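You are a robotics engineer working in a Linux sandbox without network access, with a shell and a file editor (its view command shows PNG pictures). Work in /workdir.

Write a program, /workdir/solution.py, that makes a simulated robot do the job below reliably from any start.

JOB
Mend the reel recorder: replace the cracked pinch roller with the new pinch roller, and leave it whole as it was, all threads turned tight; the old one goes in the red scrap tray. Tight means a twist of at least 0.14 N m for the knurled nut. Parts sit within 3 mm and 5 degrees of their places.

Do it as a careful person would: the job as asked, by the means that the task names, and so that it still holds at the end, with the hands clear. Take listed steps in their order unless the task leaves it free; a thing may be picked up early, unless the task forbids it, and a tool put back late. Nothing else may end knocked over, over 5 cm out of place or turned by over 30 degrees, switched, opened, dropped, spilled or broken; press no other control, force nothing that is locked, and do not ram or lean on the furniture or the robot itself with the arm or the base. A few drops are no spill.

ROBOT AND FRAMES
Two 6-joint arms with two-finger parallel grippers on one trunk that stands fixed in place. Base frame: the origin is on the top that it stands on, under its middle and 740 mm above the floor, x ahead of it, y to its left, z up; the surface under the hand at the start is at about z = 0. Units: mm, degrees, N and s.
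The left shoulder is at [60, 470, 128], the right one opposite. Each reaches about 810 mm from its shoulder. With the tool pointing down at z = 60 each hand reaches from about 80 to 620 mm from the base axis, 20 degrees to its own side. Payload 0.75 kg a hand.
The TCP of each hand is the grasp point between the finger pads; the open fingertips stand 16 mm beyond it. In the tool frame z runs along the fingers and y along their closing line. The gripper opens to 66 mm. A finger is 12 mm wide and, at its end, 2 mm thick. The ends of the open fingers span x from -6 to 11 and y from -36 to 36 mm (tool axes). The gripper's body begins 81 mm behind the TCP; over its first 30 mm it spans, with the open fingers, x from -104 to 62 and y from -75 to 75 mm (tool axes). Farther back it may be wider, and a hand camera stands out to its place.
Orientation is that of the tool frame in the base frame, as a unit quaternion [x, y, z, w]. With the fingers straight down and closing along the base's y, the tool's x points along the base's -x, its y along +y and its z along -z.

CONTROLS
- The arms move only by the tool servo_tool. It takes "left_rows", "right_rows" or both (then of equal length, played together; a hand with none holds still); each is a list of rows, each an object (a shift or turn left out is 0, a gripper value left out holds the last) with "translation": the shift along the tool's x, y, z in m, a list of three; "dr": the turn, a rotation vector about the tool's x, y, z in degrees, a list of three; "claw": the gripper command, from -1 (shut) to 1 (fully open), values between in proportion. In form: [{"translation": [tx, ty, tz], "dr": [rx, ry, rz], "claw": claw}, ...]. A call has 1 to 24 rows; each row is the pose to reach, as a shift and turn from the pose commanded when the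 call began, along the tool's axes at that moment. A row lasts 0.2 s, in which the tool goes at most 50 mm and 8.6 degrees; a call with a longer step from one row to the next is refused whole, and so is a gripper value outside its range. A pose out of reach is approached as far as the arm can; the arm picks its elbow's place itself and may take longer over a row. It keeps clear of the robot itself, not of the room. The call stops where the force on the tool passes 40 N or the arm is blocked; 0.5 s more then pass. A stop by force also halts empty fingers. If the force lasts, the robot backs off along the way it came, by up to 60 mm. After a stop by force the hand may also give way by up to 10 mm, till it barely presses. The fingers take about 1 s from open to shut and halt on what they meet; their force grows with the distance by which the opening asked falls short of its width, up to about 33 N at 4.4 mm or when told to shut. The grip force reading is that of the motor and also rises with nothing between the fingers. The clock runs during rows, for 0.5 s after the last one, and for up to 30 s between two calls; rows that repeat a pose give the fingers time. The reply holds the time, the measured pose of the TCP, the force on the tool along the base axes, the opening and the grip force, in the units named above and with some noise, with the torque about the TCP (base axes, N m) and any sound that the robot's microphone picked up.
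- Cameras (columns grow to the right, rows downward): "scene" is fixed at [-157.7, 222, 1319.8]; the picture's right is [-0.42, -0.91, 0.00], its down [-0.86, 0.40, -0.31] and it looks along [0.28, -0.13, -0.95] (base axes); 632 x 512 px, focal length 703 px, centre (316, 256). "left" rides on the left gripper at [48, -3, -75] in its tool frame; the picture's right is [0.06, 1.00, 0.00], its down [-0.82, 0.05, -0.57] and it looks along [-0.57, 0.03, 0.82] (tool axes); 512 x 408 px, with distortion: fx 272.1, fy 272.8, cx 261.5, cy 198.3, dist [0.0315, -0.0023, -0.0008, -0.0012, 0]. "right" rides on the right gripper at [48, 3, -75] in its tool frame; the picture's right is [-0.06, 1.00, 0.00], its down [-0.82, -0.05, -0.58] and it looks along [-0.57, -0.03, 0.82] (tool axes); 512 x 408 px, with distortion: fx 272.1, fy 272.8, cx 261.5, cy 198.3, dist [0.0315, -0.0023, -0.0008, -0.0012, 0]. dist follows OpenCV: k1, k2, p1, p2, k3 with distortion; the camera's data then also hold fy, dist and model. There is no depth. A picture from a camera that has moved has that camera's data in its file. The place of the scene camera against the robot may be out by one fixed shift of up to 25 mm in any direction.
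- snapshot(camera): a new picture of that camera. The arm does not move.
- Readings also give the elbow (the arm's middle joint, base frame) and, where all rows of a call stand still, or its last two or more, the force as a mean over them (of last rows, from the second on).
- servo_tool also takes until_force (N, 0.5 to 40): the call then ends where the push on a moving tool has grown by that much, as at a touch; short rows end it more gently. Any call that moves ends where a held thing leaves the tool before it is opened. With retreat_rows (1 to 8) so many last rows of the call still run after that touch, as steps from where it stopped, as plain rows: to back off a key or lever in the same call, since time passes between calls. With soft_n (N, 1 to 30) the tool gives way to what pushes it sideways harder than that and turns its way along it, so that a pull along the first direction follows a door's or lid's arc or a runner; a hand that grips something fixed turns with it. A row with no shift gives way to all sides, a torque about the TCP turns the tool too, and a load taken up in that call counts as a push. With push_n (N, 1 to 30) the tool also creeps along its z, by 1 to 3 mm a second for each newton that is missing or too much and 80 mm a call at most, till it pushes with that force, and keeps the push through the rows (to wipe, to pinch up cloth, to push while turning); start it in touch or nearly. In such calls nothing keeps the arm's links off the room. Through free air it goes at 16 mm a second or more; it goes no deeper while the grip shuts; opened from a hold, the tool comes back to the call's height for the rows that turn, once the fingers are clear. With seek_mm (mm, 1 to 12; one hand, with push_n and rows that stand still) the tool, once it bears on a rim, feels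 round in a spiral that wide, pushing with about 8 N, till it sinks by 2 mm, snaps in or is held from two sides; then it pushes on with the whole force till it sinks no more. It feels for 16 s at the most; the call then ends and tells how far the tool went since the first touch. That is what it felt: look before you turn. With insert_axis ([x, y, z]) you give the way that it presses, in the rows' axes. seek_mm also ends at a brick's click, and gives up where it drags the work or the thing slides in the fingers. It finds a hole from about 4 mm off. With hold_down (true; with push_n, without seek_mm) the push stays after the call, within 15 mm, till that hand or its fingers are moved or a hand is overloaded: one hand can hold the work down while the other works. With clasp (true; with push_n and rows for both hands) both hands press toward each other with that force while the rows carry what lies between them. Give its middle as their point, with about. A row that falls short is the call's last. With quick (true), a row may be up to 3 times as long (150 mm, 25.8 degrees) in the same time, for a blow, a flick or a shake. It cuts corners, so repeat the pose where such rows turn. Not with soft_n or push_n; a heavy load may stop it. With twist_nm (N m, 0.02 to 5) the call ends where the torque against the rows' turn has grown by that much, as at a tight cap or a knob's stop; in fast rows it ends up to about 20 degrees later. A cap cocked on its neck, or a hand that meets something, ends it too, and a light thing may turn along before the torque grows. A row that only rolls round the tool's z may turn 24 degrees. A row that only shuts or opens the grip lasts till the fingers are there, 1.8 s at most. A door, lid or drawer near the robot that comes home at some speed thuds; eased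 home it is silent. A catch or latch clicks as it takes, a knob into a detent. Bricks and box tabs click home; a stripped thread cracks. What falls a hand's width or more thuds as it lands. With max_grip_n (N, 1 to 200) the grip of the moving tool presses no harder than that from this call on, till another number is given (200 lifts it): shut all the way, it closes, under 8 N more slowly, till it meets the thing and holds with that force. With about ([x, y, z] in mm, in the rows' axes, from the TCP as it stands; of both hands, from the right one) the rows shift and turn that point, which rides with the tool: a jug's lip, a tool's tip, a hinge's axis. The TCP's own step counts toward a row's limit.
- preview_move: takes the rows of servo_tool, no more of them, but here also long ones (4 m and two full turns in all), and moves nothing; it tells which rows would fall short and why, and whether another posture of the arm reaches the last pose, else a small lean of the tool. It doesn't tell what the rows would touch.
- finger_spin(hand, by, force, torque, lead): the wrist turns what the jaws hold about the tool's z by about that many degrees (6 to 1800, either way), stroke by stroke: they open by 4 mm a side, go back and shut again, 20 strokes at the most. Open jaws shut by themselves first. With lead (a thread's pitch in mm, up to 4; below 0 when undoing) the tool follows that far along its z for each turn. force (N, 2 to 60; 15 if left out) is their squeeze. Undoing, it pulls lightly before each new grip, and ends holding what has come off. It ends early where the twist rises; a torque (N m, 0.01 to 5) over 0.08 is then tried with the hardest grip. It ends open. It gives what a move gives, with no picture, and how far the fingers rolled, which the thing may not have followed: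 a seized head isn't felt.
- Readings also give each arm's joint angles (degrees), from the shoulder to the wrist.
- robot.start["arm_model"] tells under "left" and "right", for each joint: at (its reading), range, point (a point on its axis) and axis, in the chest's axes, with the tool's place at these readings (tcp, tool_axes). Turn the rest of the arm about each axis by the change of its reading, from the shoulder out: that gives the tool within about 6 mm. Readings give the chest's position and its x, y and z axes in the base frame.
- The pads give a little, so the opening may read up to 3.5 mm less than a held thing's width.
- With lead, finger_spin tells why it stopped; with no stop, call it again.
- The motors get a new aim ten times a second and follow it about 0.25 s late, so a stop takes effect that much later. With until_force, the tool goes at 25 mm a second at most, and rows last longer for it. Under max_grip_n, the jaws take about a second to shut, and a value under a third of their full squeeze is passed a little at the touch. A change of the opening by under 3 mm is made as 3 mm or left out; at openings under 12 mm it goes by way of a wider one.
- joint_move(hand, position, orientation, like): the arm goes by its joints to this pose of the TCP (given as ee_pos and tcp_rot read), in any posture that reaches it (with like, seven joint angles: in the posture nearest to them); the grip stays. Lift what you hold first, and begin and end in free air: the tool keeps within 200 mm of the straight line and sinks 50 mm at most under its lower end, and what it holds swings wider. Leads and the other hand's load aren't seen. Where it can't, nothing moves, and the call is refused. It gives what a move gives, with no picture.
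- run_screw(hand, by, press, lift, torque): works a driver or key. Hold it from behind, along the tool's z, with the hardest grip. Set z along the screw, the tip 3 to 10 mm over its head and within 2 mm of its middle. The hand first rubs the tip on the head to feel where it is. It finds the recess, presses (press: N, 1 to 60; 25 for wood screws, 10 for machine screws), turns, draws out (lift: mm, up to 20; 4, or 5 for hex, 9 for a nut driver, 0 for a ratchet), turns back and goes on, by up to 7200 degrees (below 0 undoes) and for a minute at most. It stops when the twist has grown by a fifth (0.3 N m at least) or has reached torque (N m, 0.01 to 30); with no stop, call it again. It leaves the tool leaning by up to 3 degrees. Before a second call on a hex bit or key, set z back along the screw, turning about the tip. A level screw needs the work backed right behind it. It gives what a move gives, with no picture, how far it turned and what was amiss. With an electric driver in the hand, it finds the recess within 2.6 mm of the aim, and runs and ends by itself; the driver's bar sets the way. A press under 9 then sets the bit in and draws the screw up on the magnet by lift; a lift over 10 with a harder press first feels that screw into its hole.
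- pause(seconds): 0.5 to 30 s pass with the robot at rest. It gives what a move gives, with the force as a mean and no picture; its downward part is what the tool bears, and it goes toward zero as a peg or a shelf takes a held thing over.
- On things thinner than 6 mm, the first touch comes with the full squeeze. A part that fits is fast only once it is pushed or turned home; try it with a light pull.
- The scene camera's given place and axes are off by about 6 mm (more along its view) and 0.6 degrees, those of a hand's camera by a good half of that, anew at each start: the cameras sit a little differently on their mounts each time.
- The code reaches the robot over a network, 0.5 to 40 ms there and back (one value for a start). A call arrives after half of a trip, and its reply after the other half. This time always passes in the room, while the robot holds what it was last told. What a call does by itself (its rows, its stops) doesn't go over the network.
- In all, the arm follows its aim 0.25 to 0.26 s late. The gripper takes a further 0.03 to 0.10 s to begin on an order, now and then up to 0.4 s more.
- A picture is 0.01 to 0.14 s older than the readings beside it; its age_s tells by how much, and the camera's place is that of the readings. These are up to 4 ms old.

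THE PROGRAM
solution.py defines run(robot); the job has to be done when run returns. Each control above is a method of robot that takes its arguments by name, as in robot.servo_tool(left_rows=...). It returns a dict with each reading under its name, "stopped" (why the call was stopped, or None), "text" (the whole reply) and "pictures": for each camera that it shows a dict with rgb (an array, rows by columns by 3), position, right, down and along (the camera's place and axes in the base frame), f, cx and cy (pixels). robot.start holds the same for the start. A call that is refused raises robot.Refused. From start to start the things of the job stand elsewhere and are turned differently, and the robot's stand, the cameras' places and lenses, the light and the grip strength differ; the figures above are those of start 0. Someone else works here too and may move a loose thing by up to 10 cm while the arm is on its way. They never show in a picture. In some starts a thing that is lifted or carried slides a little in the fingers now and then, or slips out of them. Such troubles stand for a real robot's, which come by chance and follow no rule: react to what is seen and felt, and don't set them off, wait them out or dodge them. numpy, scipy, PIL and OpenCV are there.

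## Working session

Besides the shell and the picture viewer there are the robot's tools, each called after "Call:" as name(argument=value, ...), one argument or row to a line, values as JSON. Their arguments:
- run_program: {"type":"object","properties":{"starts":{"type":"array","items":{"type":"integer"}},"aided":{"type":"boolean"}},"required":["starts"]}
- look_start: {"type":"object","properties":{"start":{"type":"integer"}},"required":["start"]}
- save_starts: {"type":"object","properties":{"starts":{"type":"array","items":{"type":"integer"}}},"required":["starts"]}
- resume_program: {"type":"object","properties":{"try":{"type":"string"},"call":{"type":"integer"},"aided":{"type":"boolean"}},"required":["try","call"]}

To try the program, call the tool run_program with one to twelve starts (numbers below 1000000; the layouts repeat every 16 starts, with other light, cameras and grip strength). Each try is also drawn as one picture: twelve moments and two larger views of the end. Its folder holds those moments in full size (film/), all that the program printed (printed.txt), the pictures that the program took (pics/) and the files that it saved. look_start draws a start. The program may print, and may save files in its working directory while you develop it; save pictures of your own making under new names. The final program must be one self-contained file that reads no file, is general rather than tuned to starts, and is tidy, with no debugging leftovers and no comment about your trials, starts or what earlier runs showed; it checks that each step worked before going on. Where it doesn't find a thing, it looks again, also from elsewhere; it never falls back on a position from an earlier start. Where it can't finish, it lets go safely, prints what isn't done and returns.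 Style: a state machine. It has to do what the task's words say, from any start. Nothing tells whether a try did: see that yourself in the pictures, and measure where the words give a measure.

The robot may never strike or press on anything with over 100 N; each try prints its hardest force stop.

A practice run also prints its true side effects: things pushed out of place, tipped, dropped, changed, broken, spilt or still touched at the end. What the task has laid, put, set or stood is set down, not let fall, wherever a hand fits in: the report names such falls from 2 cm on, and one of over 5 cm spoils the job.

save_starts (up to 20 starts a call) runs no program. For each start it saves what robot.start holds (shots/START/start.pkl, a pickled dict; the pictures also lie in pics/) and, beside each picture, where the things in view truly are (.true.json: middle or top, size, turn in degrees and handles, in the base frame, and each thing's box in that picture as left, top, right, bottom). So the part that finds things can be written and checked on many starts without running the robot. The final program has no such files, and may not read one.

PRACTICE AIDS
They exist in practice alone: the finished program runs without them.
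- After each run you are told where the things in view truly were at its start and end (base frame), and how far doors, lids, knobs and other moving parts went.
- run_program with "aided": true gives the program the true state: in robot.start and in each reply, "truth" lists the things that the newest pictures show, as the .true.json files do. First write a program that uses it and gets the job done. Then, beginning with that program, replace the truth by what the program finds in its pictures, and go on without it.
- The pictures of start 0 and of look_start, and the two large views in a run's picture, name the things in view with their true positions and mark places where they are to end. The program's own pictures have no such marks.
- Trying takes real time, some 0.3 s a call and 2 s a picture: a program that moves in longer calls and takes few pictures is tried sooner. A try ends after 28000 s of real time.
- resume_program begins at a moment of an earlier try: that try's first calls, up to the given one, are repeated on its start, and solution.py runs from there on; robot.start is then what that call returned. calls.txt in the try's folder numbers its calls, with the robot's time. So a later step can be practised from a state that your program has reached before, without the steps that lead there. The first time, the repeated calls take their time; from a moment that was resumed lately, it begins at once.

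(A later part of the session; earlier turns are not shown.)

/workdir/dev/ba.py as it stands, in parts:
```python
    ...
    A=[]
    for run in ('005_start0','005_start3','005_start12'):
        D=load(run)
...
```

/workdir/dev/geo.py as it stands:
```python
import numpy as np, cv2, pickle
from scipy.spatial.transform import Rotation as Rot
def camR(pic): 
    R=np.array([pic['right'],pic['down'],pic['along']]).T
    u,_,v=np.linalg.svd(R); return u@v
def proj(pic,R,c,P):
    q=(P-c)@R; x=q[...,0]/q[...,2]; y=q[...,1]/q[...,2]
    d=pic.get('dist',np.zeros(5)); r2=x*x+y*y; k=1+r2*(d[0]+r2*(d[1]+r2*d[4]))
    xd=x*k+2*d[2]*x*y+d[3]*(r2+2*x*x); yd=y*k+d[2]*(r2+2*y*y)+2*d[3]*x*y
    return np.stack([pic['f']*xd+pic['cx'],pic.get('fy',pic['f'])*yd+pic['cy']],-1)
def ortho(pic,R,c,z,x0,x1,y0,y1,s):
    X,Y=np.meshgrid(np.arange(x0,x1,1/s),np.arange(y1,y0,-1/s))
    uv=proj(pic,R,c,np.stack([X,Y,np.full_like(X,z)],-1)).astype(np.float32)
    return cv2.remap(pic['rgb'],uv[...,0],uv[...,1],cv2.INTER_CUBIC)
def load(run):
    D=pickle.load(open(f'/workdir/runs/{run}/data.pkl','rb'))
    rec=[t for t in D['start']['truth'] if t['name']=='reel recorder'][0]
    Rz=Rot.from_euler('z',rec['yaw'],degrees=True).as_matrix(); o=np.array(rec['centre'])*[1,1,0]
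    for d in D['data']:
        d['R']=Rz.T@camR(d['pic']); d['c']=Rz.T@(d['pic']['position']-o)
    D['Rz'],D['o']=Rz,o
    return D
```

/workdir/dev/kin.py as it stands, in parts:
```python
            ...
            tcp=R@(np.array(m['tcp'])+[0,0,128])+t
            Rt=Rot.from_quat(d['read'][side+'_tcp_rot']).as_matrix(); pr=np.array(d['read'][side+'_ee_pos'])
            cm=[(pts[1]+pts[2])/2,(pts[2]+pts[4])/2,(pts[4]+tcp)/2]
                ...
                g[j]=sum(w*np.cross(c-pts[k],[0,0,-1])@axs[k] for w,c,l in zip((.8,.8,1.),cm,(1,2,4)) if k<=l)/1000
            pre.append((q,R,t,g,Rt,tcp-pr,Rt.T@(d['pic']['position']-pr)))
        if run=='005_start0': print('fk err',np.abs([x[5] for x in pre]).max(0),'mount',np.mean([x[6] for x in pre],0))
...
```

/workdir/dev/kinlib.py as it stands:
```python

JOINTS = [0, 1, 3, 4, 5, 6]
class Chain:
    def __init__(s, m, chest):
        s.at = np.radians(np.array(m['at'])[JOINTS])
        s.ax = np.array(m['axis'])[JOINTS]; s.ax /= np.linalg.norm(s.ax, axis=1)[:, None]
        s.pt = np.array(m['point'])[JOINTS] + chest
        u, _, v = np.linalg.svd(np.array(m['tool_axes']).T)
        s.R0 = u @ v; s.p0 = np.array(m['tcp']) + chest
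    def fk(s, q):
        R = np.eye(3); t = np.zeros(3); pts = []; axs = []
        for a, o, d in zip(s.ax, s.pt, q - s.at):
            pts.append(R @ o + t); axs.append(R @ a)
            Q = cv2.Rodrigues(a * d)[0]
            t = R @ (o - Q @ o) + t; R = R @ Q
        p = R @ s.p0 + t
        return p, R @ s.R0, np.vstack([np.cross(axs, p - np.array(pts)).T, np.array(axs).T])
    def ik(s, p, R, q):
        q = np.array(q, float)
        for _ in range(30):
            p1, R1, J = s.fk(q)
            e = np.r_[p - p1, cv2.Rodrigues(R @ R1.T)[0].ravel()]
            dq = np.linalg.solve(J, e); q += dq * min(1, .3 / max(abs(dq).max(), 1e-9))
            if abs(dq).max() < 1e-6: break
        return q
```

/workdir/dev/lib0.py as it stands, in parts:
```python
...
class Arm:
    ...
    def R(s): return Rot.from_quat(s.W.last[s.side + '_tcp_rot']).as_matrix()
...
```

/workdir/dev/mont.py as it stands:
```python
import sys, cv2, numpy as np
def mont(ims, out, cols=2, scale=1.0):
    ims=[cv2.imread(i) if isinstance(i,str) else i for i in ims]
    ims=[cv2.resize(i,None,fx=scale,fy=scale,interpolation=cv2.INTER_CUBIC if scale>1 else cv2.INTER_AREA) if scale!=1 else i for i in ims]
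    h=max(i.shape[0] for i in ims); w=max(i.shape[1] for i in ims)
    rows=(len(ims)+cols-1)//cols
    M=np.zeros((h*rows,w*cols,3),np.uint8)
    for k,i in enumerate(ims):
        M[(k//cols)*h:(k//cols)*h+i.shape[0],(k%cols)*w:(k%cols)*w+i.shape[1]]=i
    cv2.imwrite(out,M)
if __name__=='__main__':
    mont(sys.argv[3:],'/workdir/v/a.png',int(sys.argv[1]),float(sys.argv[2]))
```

```bash
cd /workdir; cat runs/007_start3/printed.txt
```

```text
start qc-q [ 0.00  0.00 -0.00  0.00  0.00  0.00] q [ 0.00  0.00  0.00  0.00  0.00  0.00] tau [ 0.20  0.37  0.30  0.13  0.04  0.02] dp [ 0.00  0.00  0.00]
up qc-q [ 3.49  1.87  0.00 -0.03 -1.41  5.99] q [ 0.00  0.00  0.00  0.00  0.00  0.00] tau [-0.32  0.99  1.99 -0.10  2.57 -0.01] dp [21.10 35.20  5.80]
dn qc-q [ 3.48  5.50 -11.86 -0.09  4.65  5.88] q [ 0.00  0.00  0.00  0.00  0.00  0.00] tau [ 0.55 -1.17 -5.30  0.23 -4.20 -0.02] dp [21.50 33.10 -11.80]
all +0.3 qc-q [ 3.60  5.96 -12.39  0.22  5.16  6.00] q [-3.30 -5.66 12.69  0.08 -4.86 -5.70] tau [ 0.16 -1.49 -4.99  0.07 -3.71 -0.03] dp [23.40 34.20 -10.40]
all +0.6 qc-q [ 3.56  6.32 -12.60  0.64  5.46  6.07] q [-2.96 -5.72 13.20 -0.04 -4.86 -5.47] tau [-0.29 -1.35 -4.56 -0.07 -3.52  0.01] dp [24.50 34.30 -8.10]
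all +0.9 qc-q [ 3.64  6.62 -12.72  0.50  5.58  6.15] q [-2.74 -5.72 13.62  0.40 -4.68 -5.25] tau [-0.21 -1.30 -4.14 -0.14 -3.26  0.00] dp [24.70 34.40 -6.00]
all +1.2 qc-q [ 3.55  7.03 -12.79  0.85  5.45  6.06] q [-2.35 -5.83 13.99  0.34 -4.25 -4.86] tau [-0.42 -1.88 -3.76 -0.17 -2.53 -0.04] dp [24.80 35.30 -2.60]
all +1.5 qc-q [ 3.63  7.33 -13.00  0.74  5.56  6.25] q [-2.13 -5.83 14.50  0.76 -4.06 -4.75] tau [ 0.05 -1.65 -2.58 -0.07 -1.59 -0.03] dp [25.00 35.70 -1.00]
all +1.8 qc-q [ 3.36  7.67 -13.40  1.06  5.83  5.99] q [-1.56 -5.87 15.20  0.74 -4.03 -4.19] tau [-0.32 -1.62 -2.50 -0.08 -1.46 -0.05] dp [23.70 35.80 -0.00]
all +2.1 qc-q [ 3.47  7.88 -13.11  1.02  5.68  6.10] q [-1.37 -5.78 15.21  1.08 -3.58 -4.00] tau [-0.27 -1.82 -2.26 -0.14 -1.18  0.02] dp [24.70 35.50  3.30]
all +2.4 qc-q [ 3.50  8.28 -13.11  1.28  5.71  5.89] q [-1.10 -5.88 15.51  1.12 -3.31 -3.49] tau [-0.25 -1.99 -1.22 -0.09 -0.17  0.02] dp [25.80 35.70  6.90]
all +2.1 qc-q [ 3.20  7.96 -13.35  0.98  5.37  5.59] q [-1.10 -5.86 15.45  1.12 -3.27 -3.49] tau [ 0.13 -0.70  0.52  0.13  0.99  0.04] dp [21.70 36.60  3.00]
all +1.8 qc-q [ 3.17  7.60 -13.47  0.82  5.45  5.57] q [-1.37 -5.80 15.27  0.98 -3.65 -3.77] tau [ 0.06  0.70  2.08  0.06  1.63 -0.01] dp [20.80 36.50 -0.80]
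all +1.5 qc-q [ 3.18  7.16 -12.91  0.62  5.03  5.57] q [-1.68 -5.66 14.41  0.88 -3.53 -4.07] tau [ 0.48  1.67  4.07  0.25  2.74  0.05] dp [20.50 35.70 -1.80]
all +1.2 qc-q [ 3.42  6.85 -13.20  0.50  5.11  5.81] q [-2.22 -5.65 14.40  0.70 -3.91 -4.61] tau [ 0.25  0.00 -0.90  0.22 -0.72  0.04] dp [21.70 37.00 -6.10]
all +0.9 qc-q [ 3.39  6.56 -13.39  0.35  5.09  5.78] q [-2.49 -5.66 14.29  0.55 -4.19 -4.88] tau [ 0.02  2.37  3.18  0.10  1.57  0.05] dp [20.80 37.40 -9.80]
all +0.6 qc-q [ 3.47  6.26 -13.47  0.17  5.07  5.76] q [-2.87 -5.66 14.07  0.43 -4.47 -5.16] tau [-0.25  2.64  2.50 -0.02  0.89  0.05] dp [20.70 37.70 -12.90]
all +0.3 qc-q [ 3.47  6.02 -13.20 -0.08  4.87  5.75] q [-3.17 -5.72 13.50  0.38 -4.57 -5.45] tau [ 0.07  2.94  2.69  0.13  0.98  0.05] dp [19.90 37.10 -13.90]
all +0.0 qc-q [ 3.26  5.69 -13.25  0.33  4.78  5.55] q [-3.26 -5.69 13.25 -0.33 -4.78 -5.55] tau [ 0.35  2.63  1.72  0.20  0.27 -0.01] dp [19.50 37.20 -17.20]
all -0.3 qc-q [ 3.37  5.77 -13.57  0.12  5.11  5.65] q [-3.67 -6.07 13.27 -0.42 -5.41 -5.95] tau [-0.30  3.76  2.35 -0.05  0.19  0.05] dp [19.60 37.20 -18.50]
all -0.6 qc-q [ 3.34  5.86 -13.46 -0.04  5.13  5.63] q [-3.94 -6.46 12.86 -0.56 -5.73 -6.23] tau [ 0.27  1.79 -0.28  0.18 -1.15  0.01] dp [19.00 36.50 -17.40]
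all -0.9 qc-q [ 3.52  5.70 -13.19 -0.21  4.87  5.70] q [-4.42 -6.60 12.29 -0.69 -5.77 -6.60] tau [ 0.22  3.14  2.15  0.23  0.32  0.01] dp [20.00 36.60 -17.50]
all -1.2 qc-q [ 3.62  5.49 -12.80 -0.54  4.64  5.81] q [-4.82 -6.69 11.60 -0.66 -5.84 -7.01] tau [ 0.43  2.97  2.23  0.26  0.56 -0.00] dp [20.00 35.90 -17.60]
all -1.5 qc-q [ 3.54  5.54 -12.89 -0.36  4.91  5.73] q [-5.04 -7.04 11.39 -1.14 -6.41 -7.23] tau [ 0.29  3.55  2.48  0.23  0.40  0.02] dp [20.10 35.20 -17.90]
all -1.8 qc-q [ 3.85  5.42 -12.59 -0.72  4.66  6.05] q [-5.65 -7.22 10.79 -1.08 -6.46 -7.85] tau [ 0.27  2.41  1.48  0.15  0.22  0.02] dp [21.60 35.60 -17.50]
all -2.1 qc-q [ 3.75  5.27 -12.64 -0.60  4.85  5.95] q [-5.85 -7.37 10.54 -1.50 -6.95 -8.05] tau [ 0.47  2.87  1.58  0.25  0.10  0.03] dp [21.40 34.80 -19.40]
all -2.4 qc-q [ 3.60  5.30 -12.73 -0.49  4.88  5.81] q [-6.00 -7.70 10.33 -1.91 -7.28 -8.21] tau [ 0.35  3.20  1.91  0.23  0.19  0.01] dp [20.50 34.50 -19.70]
claw qc-q [ 3.81  5.59 -12.54 -0.62  5.10  5.90] q [-6.21 -7.99 10.14 -1.78 -7.50 -8.30] tau [ 0.38  1.03 -1.61  0.13 -1.97  0.01] dp [22.20 34.10 -16.00]
claw qc-q [ 3.83  5.67 -12.61 -0.66  5.19  5.92] q [-6.23 -8.07 10.21 -1.74 -7.59 -8.32] tau [-0.23  2.53  1.67 -0.08  0.08 -0.01] dp [22.30 34.10 -15.60]
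claw qc-q [ 3.78  5.62 -12.43 -0.51  4.99  5.88] q [-6.18 -8.02 10.03 -1.89 -7.39 -8.28] tau [-0.10  2.81  2.01 -0.02  0.23  0.01] dp [22.30 34.20 -15.10]
claw qc-q [ 3.78  5.72 -12.44 -0.54  5.01  5.88] q [-6.18 -8.12 10.04 -1.86 -7.41 -8.28] tau [ 0.17  1.29  0.19  0.08 -0.51 -0.00] dp [22.20 34.20 -14.30]
away qc-q [ 3.42  8.81 -13.68 -0.02  5.74  5.71] q [-1.42 -6.81 11.68 -1.98 -7.74 -3.71] tau [-0.50 -2.13 -1.37 -0.24 -0.05  0.01] dp [22.10 35.80  9.10]
dither 8 qc-q [ 3.50  7.16 -13.46  0.04  5.35  5.67] q [-3.50 -7.16 13.46 -0.04 -5.35 -5.67] tau [ 0.38  0.89  0.57  0.22 -0.06  0.01] dp [20.70 36.90 -5.50]
away qc-q [ 3.54  8.73 -13.44  0.57  5.96  5.15] q [-1.54 -6.73 15.44 -2.57 -3.96 -7.15] tau [-0.36 -1.88 -1.75 -0.11 -0.70  0.05] dp [23.50 36.50  9.10]
dither 16 qc-q [ 3.49  6.74 -12.99  0.26  5.36  5.66] q [-3.49 -6.74 12.99 -0.26 -5.36 -5.66] tau [-0.03 -1.22 -3.83  0.04 -2.72  0.01] dp [22.00 35.40 -6.70]
away qc-q [ 3.40  7.18 -15.28  0.07  5.84  5.46] q [-1.40 -9.18 13.28  1.93 -7.84 -7.46] tau [-0.37  0.85 -1.87 -0.19 -2.06  0.02] dp [21.10 38.40 -16.30]
Traceback (most recent call last):
  File "solution.py", line 118, in run
    play([C.fk(q0 + amp * (1 - i / (n - 1)) * (-1) ** (i // 2))[:2] for i in range(n)]); rep('dither %d' % n)
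    ~~~~^^^^^^^^^^^^^^^^^^^^^^^^^^^^^^^^^^^^^^^^^^^^^^^^^^^^^^^^^^^^^^^^^^^^^^^^^^^^^^^
  File "solution.py", line 98, in play
    L.rows(rows, **kw); st['p'], st['R'] = poses[-1]
    ~~~~~~^^^^^^^^^^^^
  File "solution.py", line 17, in rows
    return s.W.call('servo_tool', **{s.side + '_rows': rows}, **kw)
           ~~~~~~~~^^^^^^^^^^^^^^^^^^^^^^^^^^^^^^^^^^^^^^^^^^^^^^^^
  File "solution.py", line 45, in call
    r = getattr(s.robot, name)(**kw)
Refused: row 1 steps farther than a row can; nothing moved
```

```bash
cd /workdir/dev
python3 -c "
from geo import *
from mont import mont
D=load('005_start3')
g=lambda i:(255*(i/255.)**0.55).astype(np.uint8)
ims=[]
for i in (25,34,36,37):
    im=cv2.resize(g(D['data'][i]['pic']['rgb'][110:300,110:430,::-1]),None,fx=2.4,fy=2.4,interpolation=cv2.INTER_CUBIC); ims.append(im)
mont(ims,'../v/a.png',2,1)
"
```

```text
(no output)
```

View /workdir/v/a.png

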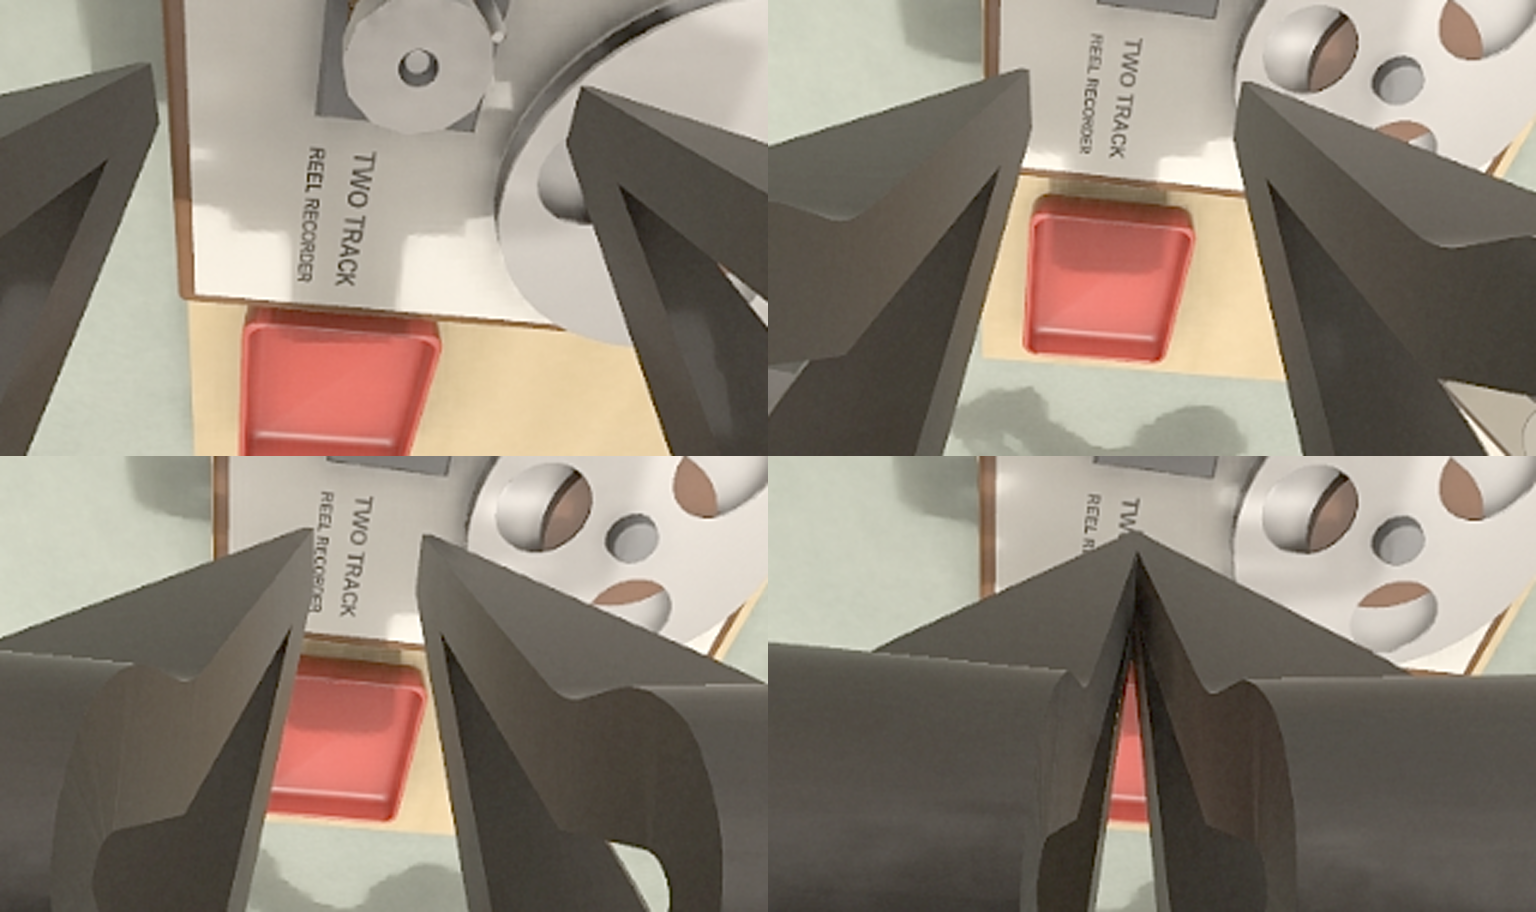

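```bash
cd /workdir/dev; cat > fing.py <<'EOF'
from ba import *
KIN={('005_start0','left'):([-2.8,-1.7,-0.1],[-.22,.45,.07]),('005_start0','right'):([-2.6,-1.2,-3.],[-.04,-.4,0]),('005_start3','left'):([.2,-.2,-2.4],[0,.02,-.07]),('005_start3','right'):([-6,-1.5,5.8],[-.3,-.04,-.01]),('005_start12','left'):([.2,.7,3.],[.01,-.19,.02]),('005_start12','right'):([-.3,-2.2,-.7],[.21,-.13,.01])}
S=[];keys=list(KIN)
for run in ('005_start0','005_start3','005_start12'):
    D=load(run)
    for side in ('left','right'):
        ds=[d for d in D['data'] if d['side']==side]
        Rs=[Rot.from_quat(d['read'][side+'_tcp_rot']).as_matrix() for d in ds]
        m=np.mean([R.T@(d['pic']['position']-np.array(d['read'][side+'_ee_pos'])) for R,d in zip(Rs,ds)],0)
        Rm=Rot.from_matrix([R.T@camR(d['pic']) for R,d in zip(Rs,ds)]).mean().as_matrix()
        print(run,side,m.round(2),Rm.T.round(4).tolist())
        for d in ds:
            o=d['read'][side+'_opening']
            if d['tag'] in('off','claw') and o>10:
                S.append(dict(pic=d['pic'],o=66. if o>65 else o,k=keys.index((run,side)),m=m,Rm=Rm,lin=gaussian_filter(d['pic']['rgb'].astype(np.float32).mean(2),.7)))
# lines: each two points (x, y-offset, z); z of second point fixed
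def lines(f):
    return [((f[0],f[1],16),(f[2],f[3],-14)),((6,f[4],f[5]),(-6,f[4],f[6])),((f[7],f[8],16),(f[9],f[10],-14))]
f0=np.array([6,1.5,15,12,0,16,16,-6,0,-6,0.])
def pts(f,o):
    P=[];T=[];Sg=[]
    for s in (-1,1):
        for li,(a,b) in enumerate(lines(f)):
            a=np.array(a,float);b=np.array(b,float); t=np.linspace(*[(.08,1,16),(.25,.75,6),(.1,1,16)][li])
            Q=a+t[:,None]*(b-a); Q[:,1]=s*(Q[:,1]+o/2); P.append(Q); T.append(np.tile((b-a)*[1,s,1],(len(t),1))); Sg+= [(-1 if li==0 else 1)*s]*len(t)
    return np.vstack(P),np.vstack(T),np.array(Sg)
def cam(d,v): 
    c=v[11+6*d['k']:17+6*d['k']]; return Rot.from_rotvec(np.radians(c[3:])).as_matrix()@d['Rm'],d['m']+c[:3]
v0=np.r_[f0,np.concatenate([np.r_[KIN[k][0],KIN[k][1]] for k in keys])]; v=v0.copy()
for w in (12,10,8,5,3,2,2):
    for d in S:
        P,T,Sg=pts(v[:11],d['o']); R,c=cam(d,v); uv=proj(d['pic'],R,c,P); t=proj(d['pic'],R,c,P+.01*T)-uv; n=np.stack([-t[:,1],t[:,0]],1)*Sg[:,None]; n/=np.linalg.norm(n,axis=1)[:,None]
        s=np.arange(-w-1,w+1.01,.5); Q=uv[:,None]+s[None,:,None]*n[:,None]; val=map_coordinates(d['lin'],[Q[...,1],Q[...,0]],order=1)
        gr=val[:,2:]-val[:,:-2]; s=s[1:-1]; j=gr[:,1:-1].argmax(1)+1; r=np.arange(len(P)); a,b,c=gr[r,j-1],gr[r,j],gr[r,j+1]
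        good=(b>=a)&(b>=c)&(b>12); off=s[j]+.25*(a-c)/np.minimum(a-2*b+c,-1e-6)
        d['mm']=(good,uv+off[:,None]*n,n)
    def res(v):
        out=[]
        for d in S:
            g,uv,n=d['mm']; out.append(((proj(d['pic'],*cam(d,v),pts(v[:11],d['o'])[0])-uv)*n).sum(1)[g]*(1 if d['o']<60 else .4))
        return np.concatenate(out)
    sg=np.r_[[30]*11,np.tile([3,3,6,.05,.05,.05],6)]
    r=least_squares(lambda v:np.r_[res(v),(v-v0)/sg],v,loss='soft_l1',f_scale=.3,max_nfev=8); v=r.x
    e=res(v); print(w,len(e),np.median(abs(e)).round(3))
print(np.round(lines(v[:11]),2))
for i,k in enumerate(keys): print(k,v[11+6*i:17+6*i].round(2),KIN[k])
EOF
time python3 fing.py
```

```text
005_start0 left [ 48.42  -2.98 -74.82] [[0.06, 0.9982, 0.0002], [-0.8166, 0.0492, -0.5751], [-0.574, 0.0343, 0.8181]]
005_start0 right [ 47.67   2.97 -74.27] [[-0.0589, 0.9983, -0.0001], [-0.817, -0.0483, -0.5746], [-0.5736, -0.0338, 0.8184]]
005_start3 left [ 48.12  -2.46 -74.82] [[0.0583, 0.9983, 0.0002], [-0.8165, 0.0478, -0.5754], [-0.5744, 0.0333, 0.8179]]
005_start3 right [ 47.78   2.73 -74.31] [[-0.0611, 0.9981, -0.0005], [-0.8166, -0.0503, -0.575], [-0.5739, -0.0347, 0.8182]]
005_start12 left [ 48.18  -3.16 -74.76] [[0.06, 0.9982, 0.0006], [-0.8172, 0.0495, -0.5743], [-0.5733, 0.034, 0.8187]]
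005_start12 right [ 47.81   3.19 -74.39] [[-0.0587, 0.9983, -0.0006], [-0.8166, -0.0483, -0.5752], [-0.5742, -0.0333, 0.818]]
12 6930 0.109
10 6901 0.066
8 6877 0.062
5 6784 0.054
3 6731 0.052
2 6726 0.05
2 6725 0.05
[[[  8.08   2.13  16.  ]
  [ 14.07  15.19 -14.  ]]

 [[  6.     0.03  17.75]
  [ -6.     0.03  14.54]]

 [[ -2.09   0.03  16.  ]
  [-12.95   3.06 -14.  ]]]
('005_start0', 'left') [-3.32 -2.03  0.14 -0.22  0.44 -0.1 ] ([-2.8, -1.7, -0.1], [-0.22, 0.45, 0.07])
('005_start0', 'right') [-2.01 -1.1  -2.3  -0.03 -0.4  -0.01] ([-2.6, -1.2, -3.0], [-0.04, -0.4, 0])
('005_start3', 'left') [ 0.45 -0.53 -3.36 -0.09  0.04  0.17] ([0.2, -0.2, -2.4], [0, 0.02, -0.07])
('005_start3', 'right') [-6.25 -1.6   5.74 -0.3  -0.04  0.02] ([-6, -1.5, 5.8], [-0.3, -0.04, -0.01])
('005_start12', 'left') [ 0.01  0.8   3.32 -0.06 -0.19 -0.23] ([0.2, 0.7, 3.0], [0.01, -0.19, 0.02])
('005_start12', 'right') [-0.19 -2.34 -1.19  0.21 -0.13  0.1 ] ([-0.3, -2.2, -0.7], [0.21, -0.13, 0.01])
real	0m25.124s
user	0m28.399s
sys	0m0.167s
```

```bash
cd /workdir/dev
mkdir -p src; cat > src/10_geometry.py <<'EOF'
import cv2
import numpy as np
from scipy.ndimage import map_coordinates
from scipy.spatial.transform import Rotation


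class Trouble(Exception):
    """A step cannot be completed."""


# ---------------------------------------------------------------- geometry

def turn(vector):
    """Rotation matrix of a rotation vector given in degrees."""
    return cv2.Rodrigues(np.radians(np.asarray(vector, float)))[0]


def turn_of(matrix):
    """Rotation vector, in degrees, of a rotation matrix."""
    return Rotation.from_matrix(matrix).as_rotvec(degrees=True)


def frame(place=(0, 0, 0), axes=np.eye(3)):
    pose = np.eye(4)
    pose[:3, :3], pose[:3, 3] = axes, place
    return pose


def carry(pose, points):
    """Points of the frame `pose`, expressed in its parent frame."""
    return np.asarray(points, float) @ pose[:3, :3].T + pose[:3, 3]


def inverse(pose):
    return frame(-pose[:3, :3].T @ pose[:3, 3], pose[:3, :3].T)


def nudged(pose, step):
    """The pose shifted by step[:3] and turned about its own origin by step[3:], in the parent's axes."""
    return frame(pose[:3, 3] + step[:3], turn(step[3:]) @ pose[:3, :3])


def step_between(start, end):
    return np.r_[end[:3, 3] - start[:3, 3], turn_of(end[:3, :3] @ start[:3, :3].T)]


def hand_down(place, heading):
    """Tool pose with the fingers straight down and the hand camera facing `heading`."""
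    return frame(place, turn([0, 0, heading]) @ np.diag([-1.0, 1.0, -1.0]))


def jacobian(function, x, step=1e-3):
    here = function(x)
    return np.stack([(function(x + step * unit) - here) / step for unit in np.eye(len(x))], -1)


def unit(vectors):
    return vectors / np.maximum(np.linalg.norm(vectors, axis=-1, keepdims=True), 1e-9)


# An outline is an array (n, 3, 3): for each sample its point, the edge's direction there,
# and a direction that leads to the edge's brighter side.

def segment(start, end, brighter, count):
    start, end = np.asarray(start, float), np.asarray(end, float)
    points = start + np.linspace(0.05, 0.95, count)[:, None] * (end - start)
    return np.stack(np.broadcast_arrays(points, unit(end - start), np.asarray(brighter, float)), 1)


def rectangle(x0, x1, y0, y1, z, outward, spacing):
    nx, ny = max(3, int((x1 - x0) / spacing)), max(3, int((y1 - y0) / spacing))
    return np.concatenate([segment((x0, y0, z), (x1, y0, z), (0, -outward, 0), nx),
                           segment((x0, y1, z), (x1, y1, z), (0, outward, 0), nx),
                           segment((x0, y0, z), (x0, y1, z), (-outward, 0, 0), ny),
                           segment((x1, y0, z), (x1, y1, z), (outward, 0, 0), ny)])


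def circle(centre, radius, outward, count):
    angle = np.arange(count) * 2 * np.pi / count
    radial = np.stack([np.cos(angle), np.sin(angle), 0 * angle], 1)
    return np.stack([np.asarray(centre) + radius * radial, np.cross([0, 0, 1], radial), outward * radial], 1)


def carry_outline(pose, outline):
    moved = outline @ pose[:3, :3].T
    moved[:, 0] += pose[:3, 3]
    return moved


def cylinder(x, y, radius, foot, top):
    """Points whose hull is an upright cylinder."""
    return np.concatenate([circle((x, y, z), radius, 1, 20)[:, 0] for z in (foot, top)])


def box(x0, x1, y0, y1, z0, z1):
    return np.array([(x, y, z) for x in (x0, x1) for y in (y0, y1) for z in (z0, z1)], float)

EOF
cat > src/20_shapes.py <<'EOF'

# ---------------------------------------------------------------- shapes of the things
# All work is planned in the recorder's frame: origin on the table under its middle,
# x along its front edge to the right, y from its front edge to its back, z up.

BOARD_TOP = 12.0
DECK_TOP = 66.0
POST = np.array([23.95, -45.9])
POST_TOP = 104.0
COVER_SEAT = np.array([0.0, -42.95, DECK_TOP])
COVER_SIZE = np.array([117.0, 45.0, 47.0])
FINGERTIP = 16.0
FULL_OPENING = 66.0

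REELS = ((-63.9, 36.95, 100.0), (63.9, 36.95, 20.0))
REEL_TOP = 78.4
DECK_EDGES = np.concatenate([rectangle(-122, 122, -92.05, 92.05, DECK_TOP, -1, 4),
                             rectangle(-112.3, -70.5, -76.4, -43.1, DECK_TOP, -1, 3.5)])
PLATE_EDGES = rectangle(-55.2, 55.2, -62.05, -23.85, 70.3, 1, 2.5)
REEL_EDGES = np.concatenate(
    [circle((x, y, REEL_TOP), 52.0, -1, 60) for x, y, _ in REELS]
    + [circle((x + 30.95 * np.cos(angle), y + 30.95 * np.sin(angle), REEL_TOP), 14.75, 1, 24)
       for x, y, first in REELS for angle in np.radians(first + np.array([0, 120, 240]))])
REEL_BODIES = [cylinder(x, y, 54, DECK_TOP, REEL_TOP) for x, y, _ in REELS]
PLATE_BODIES = [box(-49, -14, -44, -28, 70, 83), cylinder(24, -30, 3.5, 70, 90)]
COVER_STRIPE = rectangle(-50.05, 50.05, -4.1, 4.1, 47.5, -1, 3)
COVER_BODY = box(-59.5, 59.5, -23.5, 23.5, 0, 48)

# Silhouette lines of a finger in tool axes, with y counted outward from its pad.
FINGER_BACK = np.array([(8.08, 2.13, 16.0), (14.07, 15.19, -14.0)])
FINGER_END = np.array([(5.5, 0.03, 17.6), (-1.0, 0.03, 15.9)])
FINGER_FRONT = np.array([(-2.8, 0.23, 14.0), (-12.95, 3.06, -14.0)])


def finger_edges(opening):
    edges = []
    for side in (-1, 1):
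        for line, brighter, count in ((FINGER_BACK, (0, 0, 1), 18), (FINGER_END, (0, -side, 0), 6),
                                      (FINGER_FRONT, (0, -side, 0), 18)):
            start, end = (line + [0, opening / 2, 0]) * [1, side, 1]
            edges.append(segment(start, end, brighter, count))
    return np.concatenate(edges)


def finger_bodies(opening):
    """Convex pieces, in tool axes, that hide what lies behind the fingers."""
    blade = np.array([(8.1, 0, 16.3), (8.1, 2.1, 16.3), (-2.1, 0, 16.3), (19, 26, -39), (19, 5, -39),
                      (-27, 7, -53), (-27, 50, -53)])
    carriage = box(-27, 24, 14, 90, -60, -38.5)
    return [(piece + [0, opening / 2, 0]) * [1, side, 1] for side in (-1, 1) for piece in (blade, carriage)]

EOF
cat > src/30_vision.py <<'EOF'

# ---------------------------------------------------------------- pictures

class View:
    """One picture, its lens, and the pose of its camera."""

    def __init__(self, picture):
        self.rgb = cv2.GaussianBlur(np.asarray(picture["rgb"], np.float32), (0, 0), 0.7)
        self.grey = self.rgb.mean(2)
        self.focal = np.array([picture["f"], picture.get("fy", picture["f"])])
        self.centre = np.array([picture["cx"], picture["cy"]])
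        self.lens = np.asarray(picture.get("dist", np.zeros(5)), float)
        axes = np.array([picture["right"], picture["down"], picture["along"]]).T
        self.reported = frame(picture["position"], Rotation.from_matrix(axes).as_matrix())
        self.pose = self.reported
        self.blind = np.zeros(self.grey.shape, bool)

    def pixels(self, points, pose=None):
        """Where points fall in the picture; those behind the camera fall far outside it."""
        local = carry(inverse(self.pose if pose is None else pose), points)
        depth = np.maximum(local[..., 2], 1.0)
        x, y = local[..., 0] / depth, local[..., 1] / depth
        r2 = np.minimum(x * x + y * y, 3.0)
        k1, k2, p1, p2, k3 = self.lens
        radial = 1 + r2 * (k1 + r2 * (k2 + r2 * k3))
        bent = np.stack([x * radial + 2 * p1 * x * y + p2 * (r2 + 2 * x * x),
                         y * radial + 2 * p2 * x * y + p1 * (r2 + 2 * y * y)], -1)
        return bent * self.focal + self.centre

    def shadow(self, bodies, margin=3, pose=None):
        """Mask of the pixels that convex bodies cover."""
        mask = np.zeros(self.grey.shape, np.uint8)
        for body in bodies:
            corners = np.clip(self.pixels(body, pose), -5000, 5000).astype(np.int32)
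            cv2.fillConvexPoly(mask, cv2.convexHull(corners), 1)
        return cv2.dilate(mask, np.ones((2 * margin + 1,) * 2, np.uint8)) > 0

    def shows(self, pixels, mask=None):
        height, width = self.grey.shape
        inside = np.all((pixels > 3) & (pixels < [width - 4, height - 4]), -1)
        spots = np.where(inside[..., None], pixels, 0).astype(int)
        return inside & ~(self.blind if mask is None else mask)[spots[..., 1], spots[..., 0]]

    def trace(self, outline, pose=None):
        """Pixels of an outline's samples, and unit normals there toward the brighter side."""
        points, along, brighter = outline[:, 0], outline[:, 1], outline[:, 2]
        pixels = self.pixels(points, pose)
        normals = unit(self.pixels(points + 0.1 * along, pose) - pixels) @ [[0, 1], [-1, 0]]
        side = np.sign(np.sum(normals * (self.pixels(points + 0.1 * brighter, pose) - pixels), 1))
        return pixels, normals * side[:, None]

    def colours(self, pixels):
        where = [pixels[..., 1], pixels[..., 0]]
        return np.stack([map_coordinates(self.rgb[..., k], where, order=1, mode="nearest") for k in range(3)], -1)

    def nearest_edges(self, pixels, normals, reach, signed):
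        """Offsets along the normals to the clearest edges within reach, and which of them are real."""
        offsets = np.arange(-reach - 1, reach + 1.01, 0.5)
        line = pixels[:, None] + offsets[:, None] * normals[:, None]
        sideways = (normals @ [[0, 1], [-1, 0]])[:, None]
        profile = sum(self.colours(line + k * sideways) for k in (-1.2, 0, 1.2)) / 3
        slope = profile[:, 2:] - profile[:, :-2]
        slope = slope.mean(-1) if signed else np.sqrt(np.mean(slope ** 2, -1))
        offsets, level = offsets[1:-1], profile[:, 1:-1].mean(-1) + 15
        before, here, after = slope[:, :-2], slope[:, 1:-1], slope[:, 2:]
        peaks = (here >= before) & (here > after) & (here > 0.035 * level[:, 1:-1])
        merit = peaks * np.sqrt(np.abs(here)) * np.exp(-0.5 * (offsets[1:-1] / reach) ** 2)
        rows, best = np.arange(len(pixels)), merit.argmax(1)
        a, b, c = before[rows, best], here[rows, best], after[rows, best]
        return offsets[best + 1] + 0.25 * (a - c) / np.minimum(a - 2 * b + c, -1e-6), peaks[rows, best]

    def from_above(self, centre, half, z, scale):
        """The plane at height z redrawn as a map, rows along y, with a mask of what the picture shows of it."""
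        xs = centre[0] + np.arange(-half[0], half[0], 1 / scale)
        ys = centre[1] + np.arange(-half[1], half[1], 1 / scale)
        grid = np.stack(np.broadcast_arrays(xs[None], ys[:, None], z), -1)
        pixels = self.pixels(grid).astype(np.float32)
        return cv2.remap(self.rgb, pixels[..., 0], pixels[..., 1], cv2.INTER_LINEAR), self.shows(pixels), grid


class Fit:
    """Parameters adjusted, against a Gaussian prior, until a traced outline lies on the picture's edges."""

    def __init__(self, view, trace, visible, prior, spread, reaches, signed=True, start=None):
        weight = np.linalg.inv(spread if np.ndim(spread) == 2 else np.diag(np.square(spread)))
        self.x = np.array(prior if start is None else start, float)
        for reach in reaches:
            pixels, normals = trace(self.x)
            seen = visible(self.x, pixels)
            offsets, real = view.nearest_edges(pixels, normals, reach, signed)
            real &= seen
            slopes = np.einsum("nk,nkp->np", normals, jacobian(lambda x: trace(x)[0], self.x))
            step = np.zeros(len(self.x))
            for scale in np.geomspace(max(reach / 2, 0.6), max(reach / 6, 0.35), 6):
                trust = real / (1 + ((offsets - slopes @ step) / scale) ** 2) ** 1.5 / max(0.6, scale) ** 2
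                information = weight + slopes.T @ (slopes * trust[:, None])
                step = np.linalg.solve(information, slopes.T @ (trust * offsets) + weight @ (prior - self.x))
            self.x = self.x + step
        self.covariance = np.linalg.inv(information)
        self.seen, self.pixels = seen, trace(self.x)[0]
        self.matched = real & (np.abs(offsets - slopes @ step) < 0.7)
        self.count = int(self.matched.sum())
        self.share = self.count / max(seen.sum(), 1)


def search_outline(view, outline, centre, half, z, yaws, scale=0.5):
    """Best places (score, x, y, yaw) of a roughly flat outline near the plane at height z."""
    extent = np.abs(outline[:, 0, :2]).max() * 1.3
    colours, shown, grid = view.from_above(centre, np.add(half, extent), z, scale)
    level = np.log(cv2.GaussianBlur(colours.mean(2), (0, 0), 0.7) + 15)
    slope = np.stack(np.gradient(level)[::-1], -1)
    shown = cv2.erode(shown.astype(np.uint8), np.ones((3, 3), np.uint8))
    slope *= (shown / (np.linalg.norm(slope, axis=-1) + 0.04))[..., None]
    slope = cv2.GaussianBlur(slope.astype(np.float32), (0, 0), 1.2)
    eye, middle = view.pose[:3, 3], int(extent * scale)
    found = []
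    for yaw in yaws:
        turned = carry_outline(frame((*centre, 0), turn([0, 0, yaw])), outline)
        flat = eye + (turned[:, 0] - eye) * (z - eye[2]) / (turned[:, 0, 2:] - eye[2])
        spots = np.clip(np.rint((flat[:, :2] - centre) * scale).astype(int) + middle, 0, 2 * middle)
        stencil = np.zeros((2 * middle + 1, 2 * middle + 1, 2), np.float32)
        np.add.at(stencil, (spots[:, 1], spots[:, 0]), turned[:, 2, :2])
        score = cv2.matchTemplate(slope, stencil, cv2.TM_CCORR)
        row, column = np.unravel_index(score.argmax(), score.shape)
        found.append((score.max() / len(outline), *grid[row + middle, column + middle, :2], yaw))
    return sorted(found, reverse=True)


class Recorder:
    """What the recorder looks like in its present state."""

    def __init__(self):
        self.covered = True
        self.stack_top = 107.0

    def outline(self):
        """Its edges, and which of them lie lower than the reels."""
        own = carry_outline(frame(COVER_SEAT), COVER_STRIPE) if self.covered else PLATE_EDGES
        edges = np.concatenate([own, DECK_EDGES, REEL_EDGES])
        return edges, edges[:, 0, 2]

    def unhidden(self, view, pose, pixels):
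        heights = self.outline()[1]
        if self.covered:
            tall = [COVER_BODY + COVER_SEAT]
        else:
            tall = PLATE_BODIES + [cylinder(*POST, 13, 72, self.stack_top), cylinder(*POST, 4, 70, POST_TOP)]
        return (view.shows(pixels)
                & (view.shows(pixels, view.shadow(tall, 2, pose)) | (heights > POST_TOP))
                & (view.shows(pixels, view.shadow(REEL_BODIES, 1, pose)) | (heights >= REEL_TOP)))

    def fit_camera(self, view, spread, reaches, start=None):
        """Fits the step from view.pose to the camera's true pose."""
        edges = self.outline()[0]
        return Fit(view, lambda x: view.trace(edges, nudged(view.pose, x)),
                   lambda x, pixels: self.unhidden(view, nudged(view.pose, x), pixels),
                   np.zeros(6), spread, reaches, start=start)

    def search(self, view, centre, half, yaws, tries=3):
        """Poses, in the frame of view.pose, where the recorder may stand; the likeliest first."""
        found = search_outline(view, self.outline()[0], np.asarray(centre, float), half, DECK_TOP, yaws)
        return [frame((x, y, 0), turn([0, 0, yaw])) for _, x, y, yaw in found[:tries]]

    def find_from_afar(self, view):
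        """The recorder's rough pose in the base frame from the scene camera, or None."""
        best = None
        for place in self.search(view, (330, 0), (280, 380), range(0, 360, 3)):
            view.pose = inverse(place) @ view.reported
            fit = self.fit_camera(view, [20, 20, 20, 0.5, 0.5, 2], (5, 4, 3, 2))
            if fit.share > 0.35 and (best is None or fit.count > best[0]):
                best = fit.count, view.reported @ inverse(nudged(view.pose, fit.x))
        if best is None:
            return None
        return frame((*best[1][:2, 3], 0), turn([0, 0, turn_of(best[1][:3, :3])[2]]))

EOF
cat > t_scene.py <<'EOF'
import pickle, json, time, glob
exec(''.join(open(f).read() for f in sorted(glob.glob('src/[123]*.py'))))
for s in range(16):
    st=pickle.load(open(f'../shots/{s}/start.pkl','rb')); t=json.load(open(f'../shots/{s}/pics/000_scene.true.json'))['things'][0]
    t0=time.time(); v=View(st['pictures']['scene']); r=Recorder()
    f=search_outline(v,r.outline()[0],np.array([330.,0]),(280,380),66,range(0,360,3))
    alt=[x for x in f if abs((x[3]-f[0][3]+180)%360-180)>15][0]
    P=r.find_from_afar(v)
    print(s,round(f[0][0],2),round(alt[0],2),None if P is None else ((P[:2,3]-t['centre'][:2]).round(1),round(turn_of(P[:3,:3])[2]-t['yaw'],1)),round(time.time()-t0,1))
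EOF
python3 t_scene.py
```

```text
0 0.52 0.23 (array([14.2,  9.4]), np.float64(-0.2)) 2.5
1 0.4 0.24 (array([-1.4, 13.9]), np.float64(-0.2)) 2.3
2 0.53 0.24 (array([-6. , -4.7]), np.float64(-0.1)) 2.5
3 0.59 0.27 (array([0.7, 5.8]), np.float64(0.1)) 2.3
4 0.34 0.17 (array([ 7.6, -1.5]), np.float64(0.3)) 2.4
5 0.5 0.22 (array([  2. , -14.3]), np.float64(0.1)) 2.5
6 0.5 0.29 (array([-3.9, -6.7]), np.float64(0.7)) 2.4
7 0.5 0.22 (array([-7.2, -6.6]), np.float64(0.0)) 2.1
8 0.52 0.21 (array([ 10.2, -14.2]), np.float64(0.2)) 2.2
9 0.53 0.25 (array([ 4.4, -6.3]), np.float64(-0.0)) 2.5
10 0.45 0.22 (array([-13.8,   3.8]), np.float64(0.7)) 2.5
11 0.57 0.25 (array([ 4.9, -9.9]), np.float64(-0.3)) 2.4
12 0.55 0.23 (array([ 4.6, 15.1]), np.float64(0.5)) 2.5
13 0.43 0.26 (array([-8.8, -0.2]), np.float64(-0.0)) 2.5
14 0.52 0.22 (array([-3., 24.]), np.float64(0.3)) 2.6
15 0.44 0.2 (array([-6.8,  6.2]), np.float64(0.1)) 2.6
```

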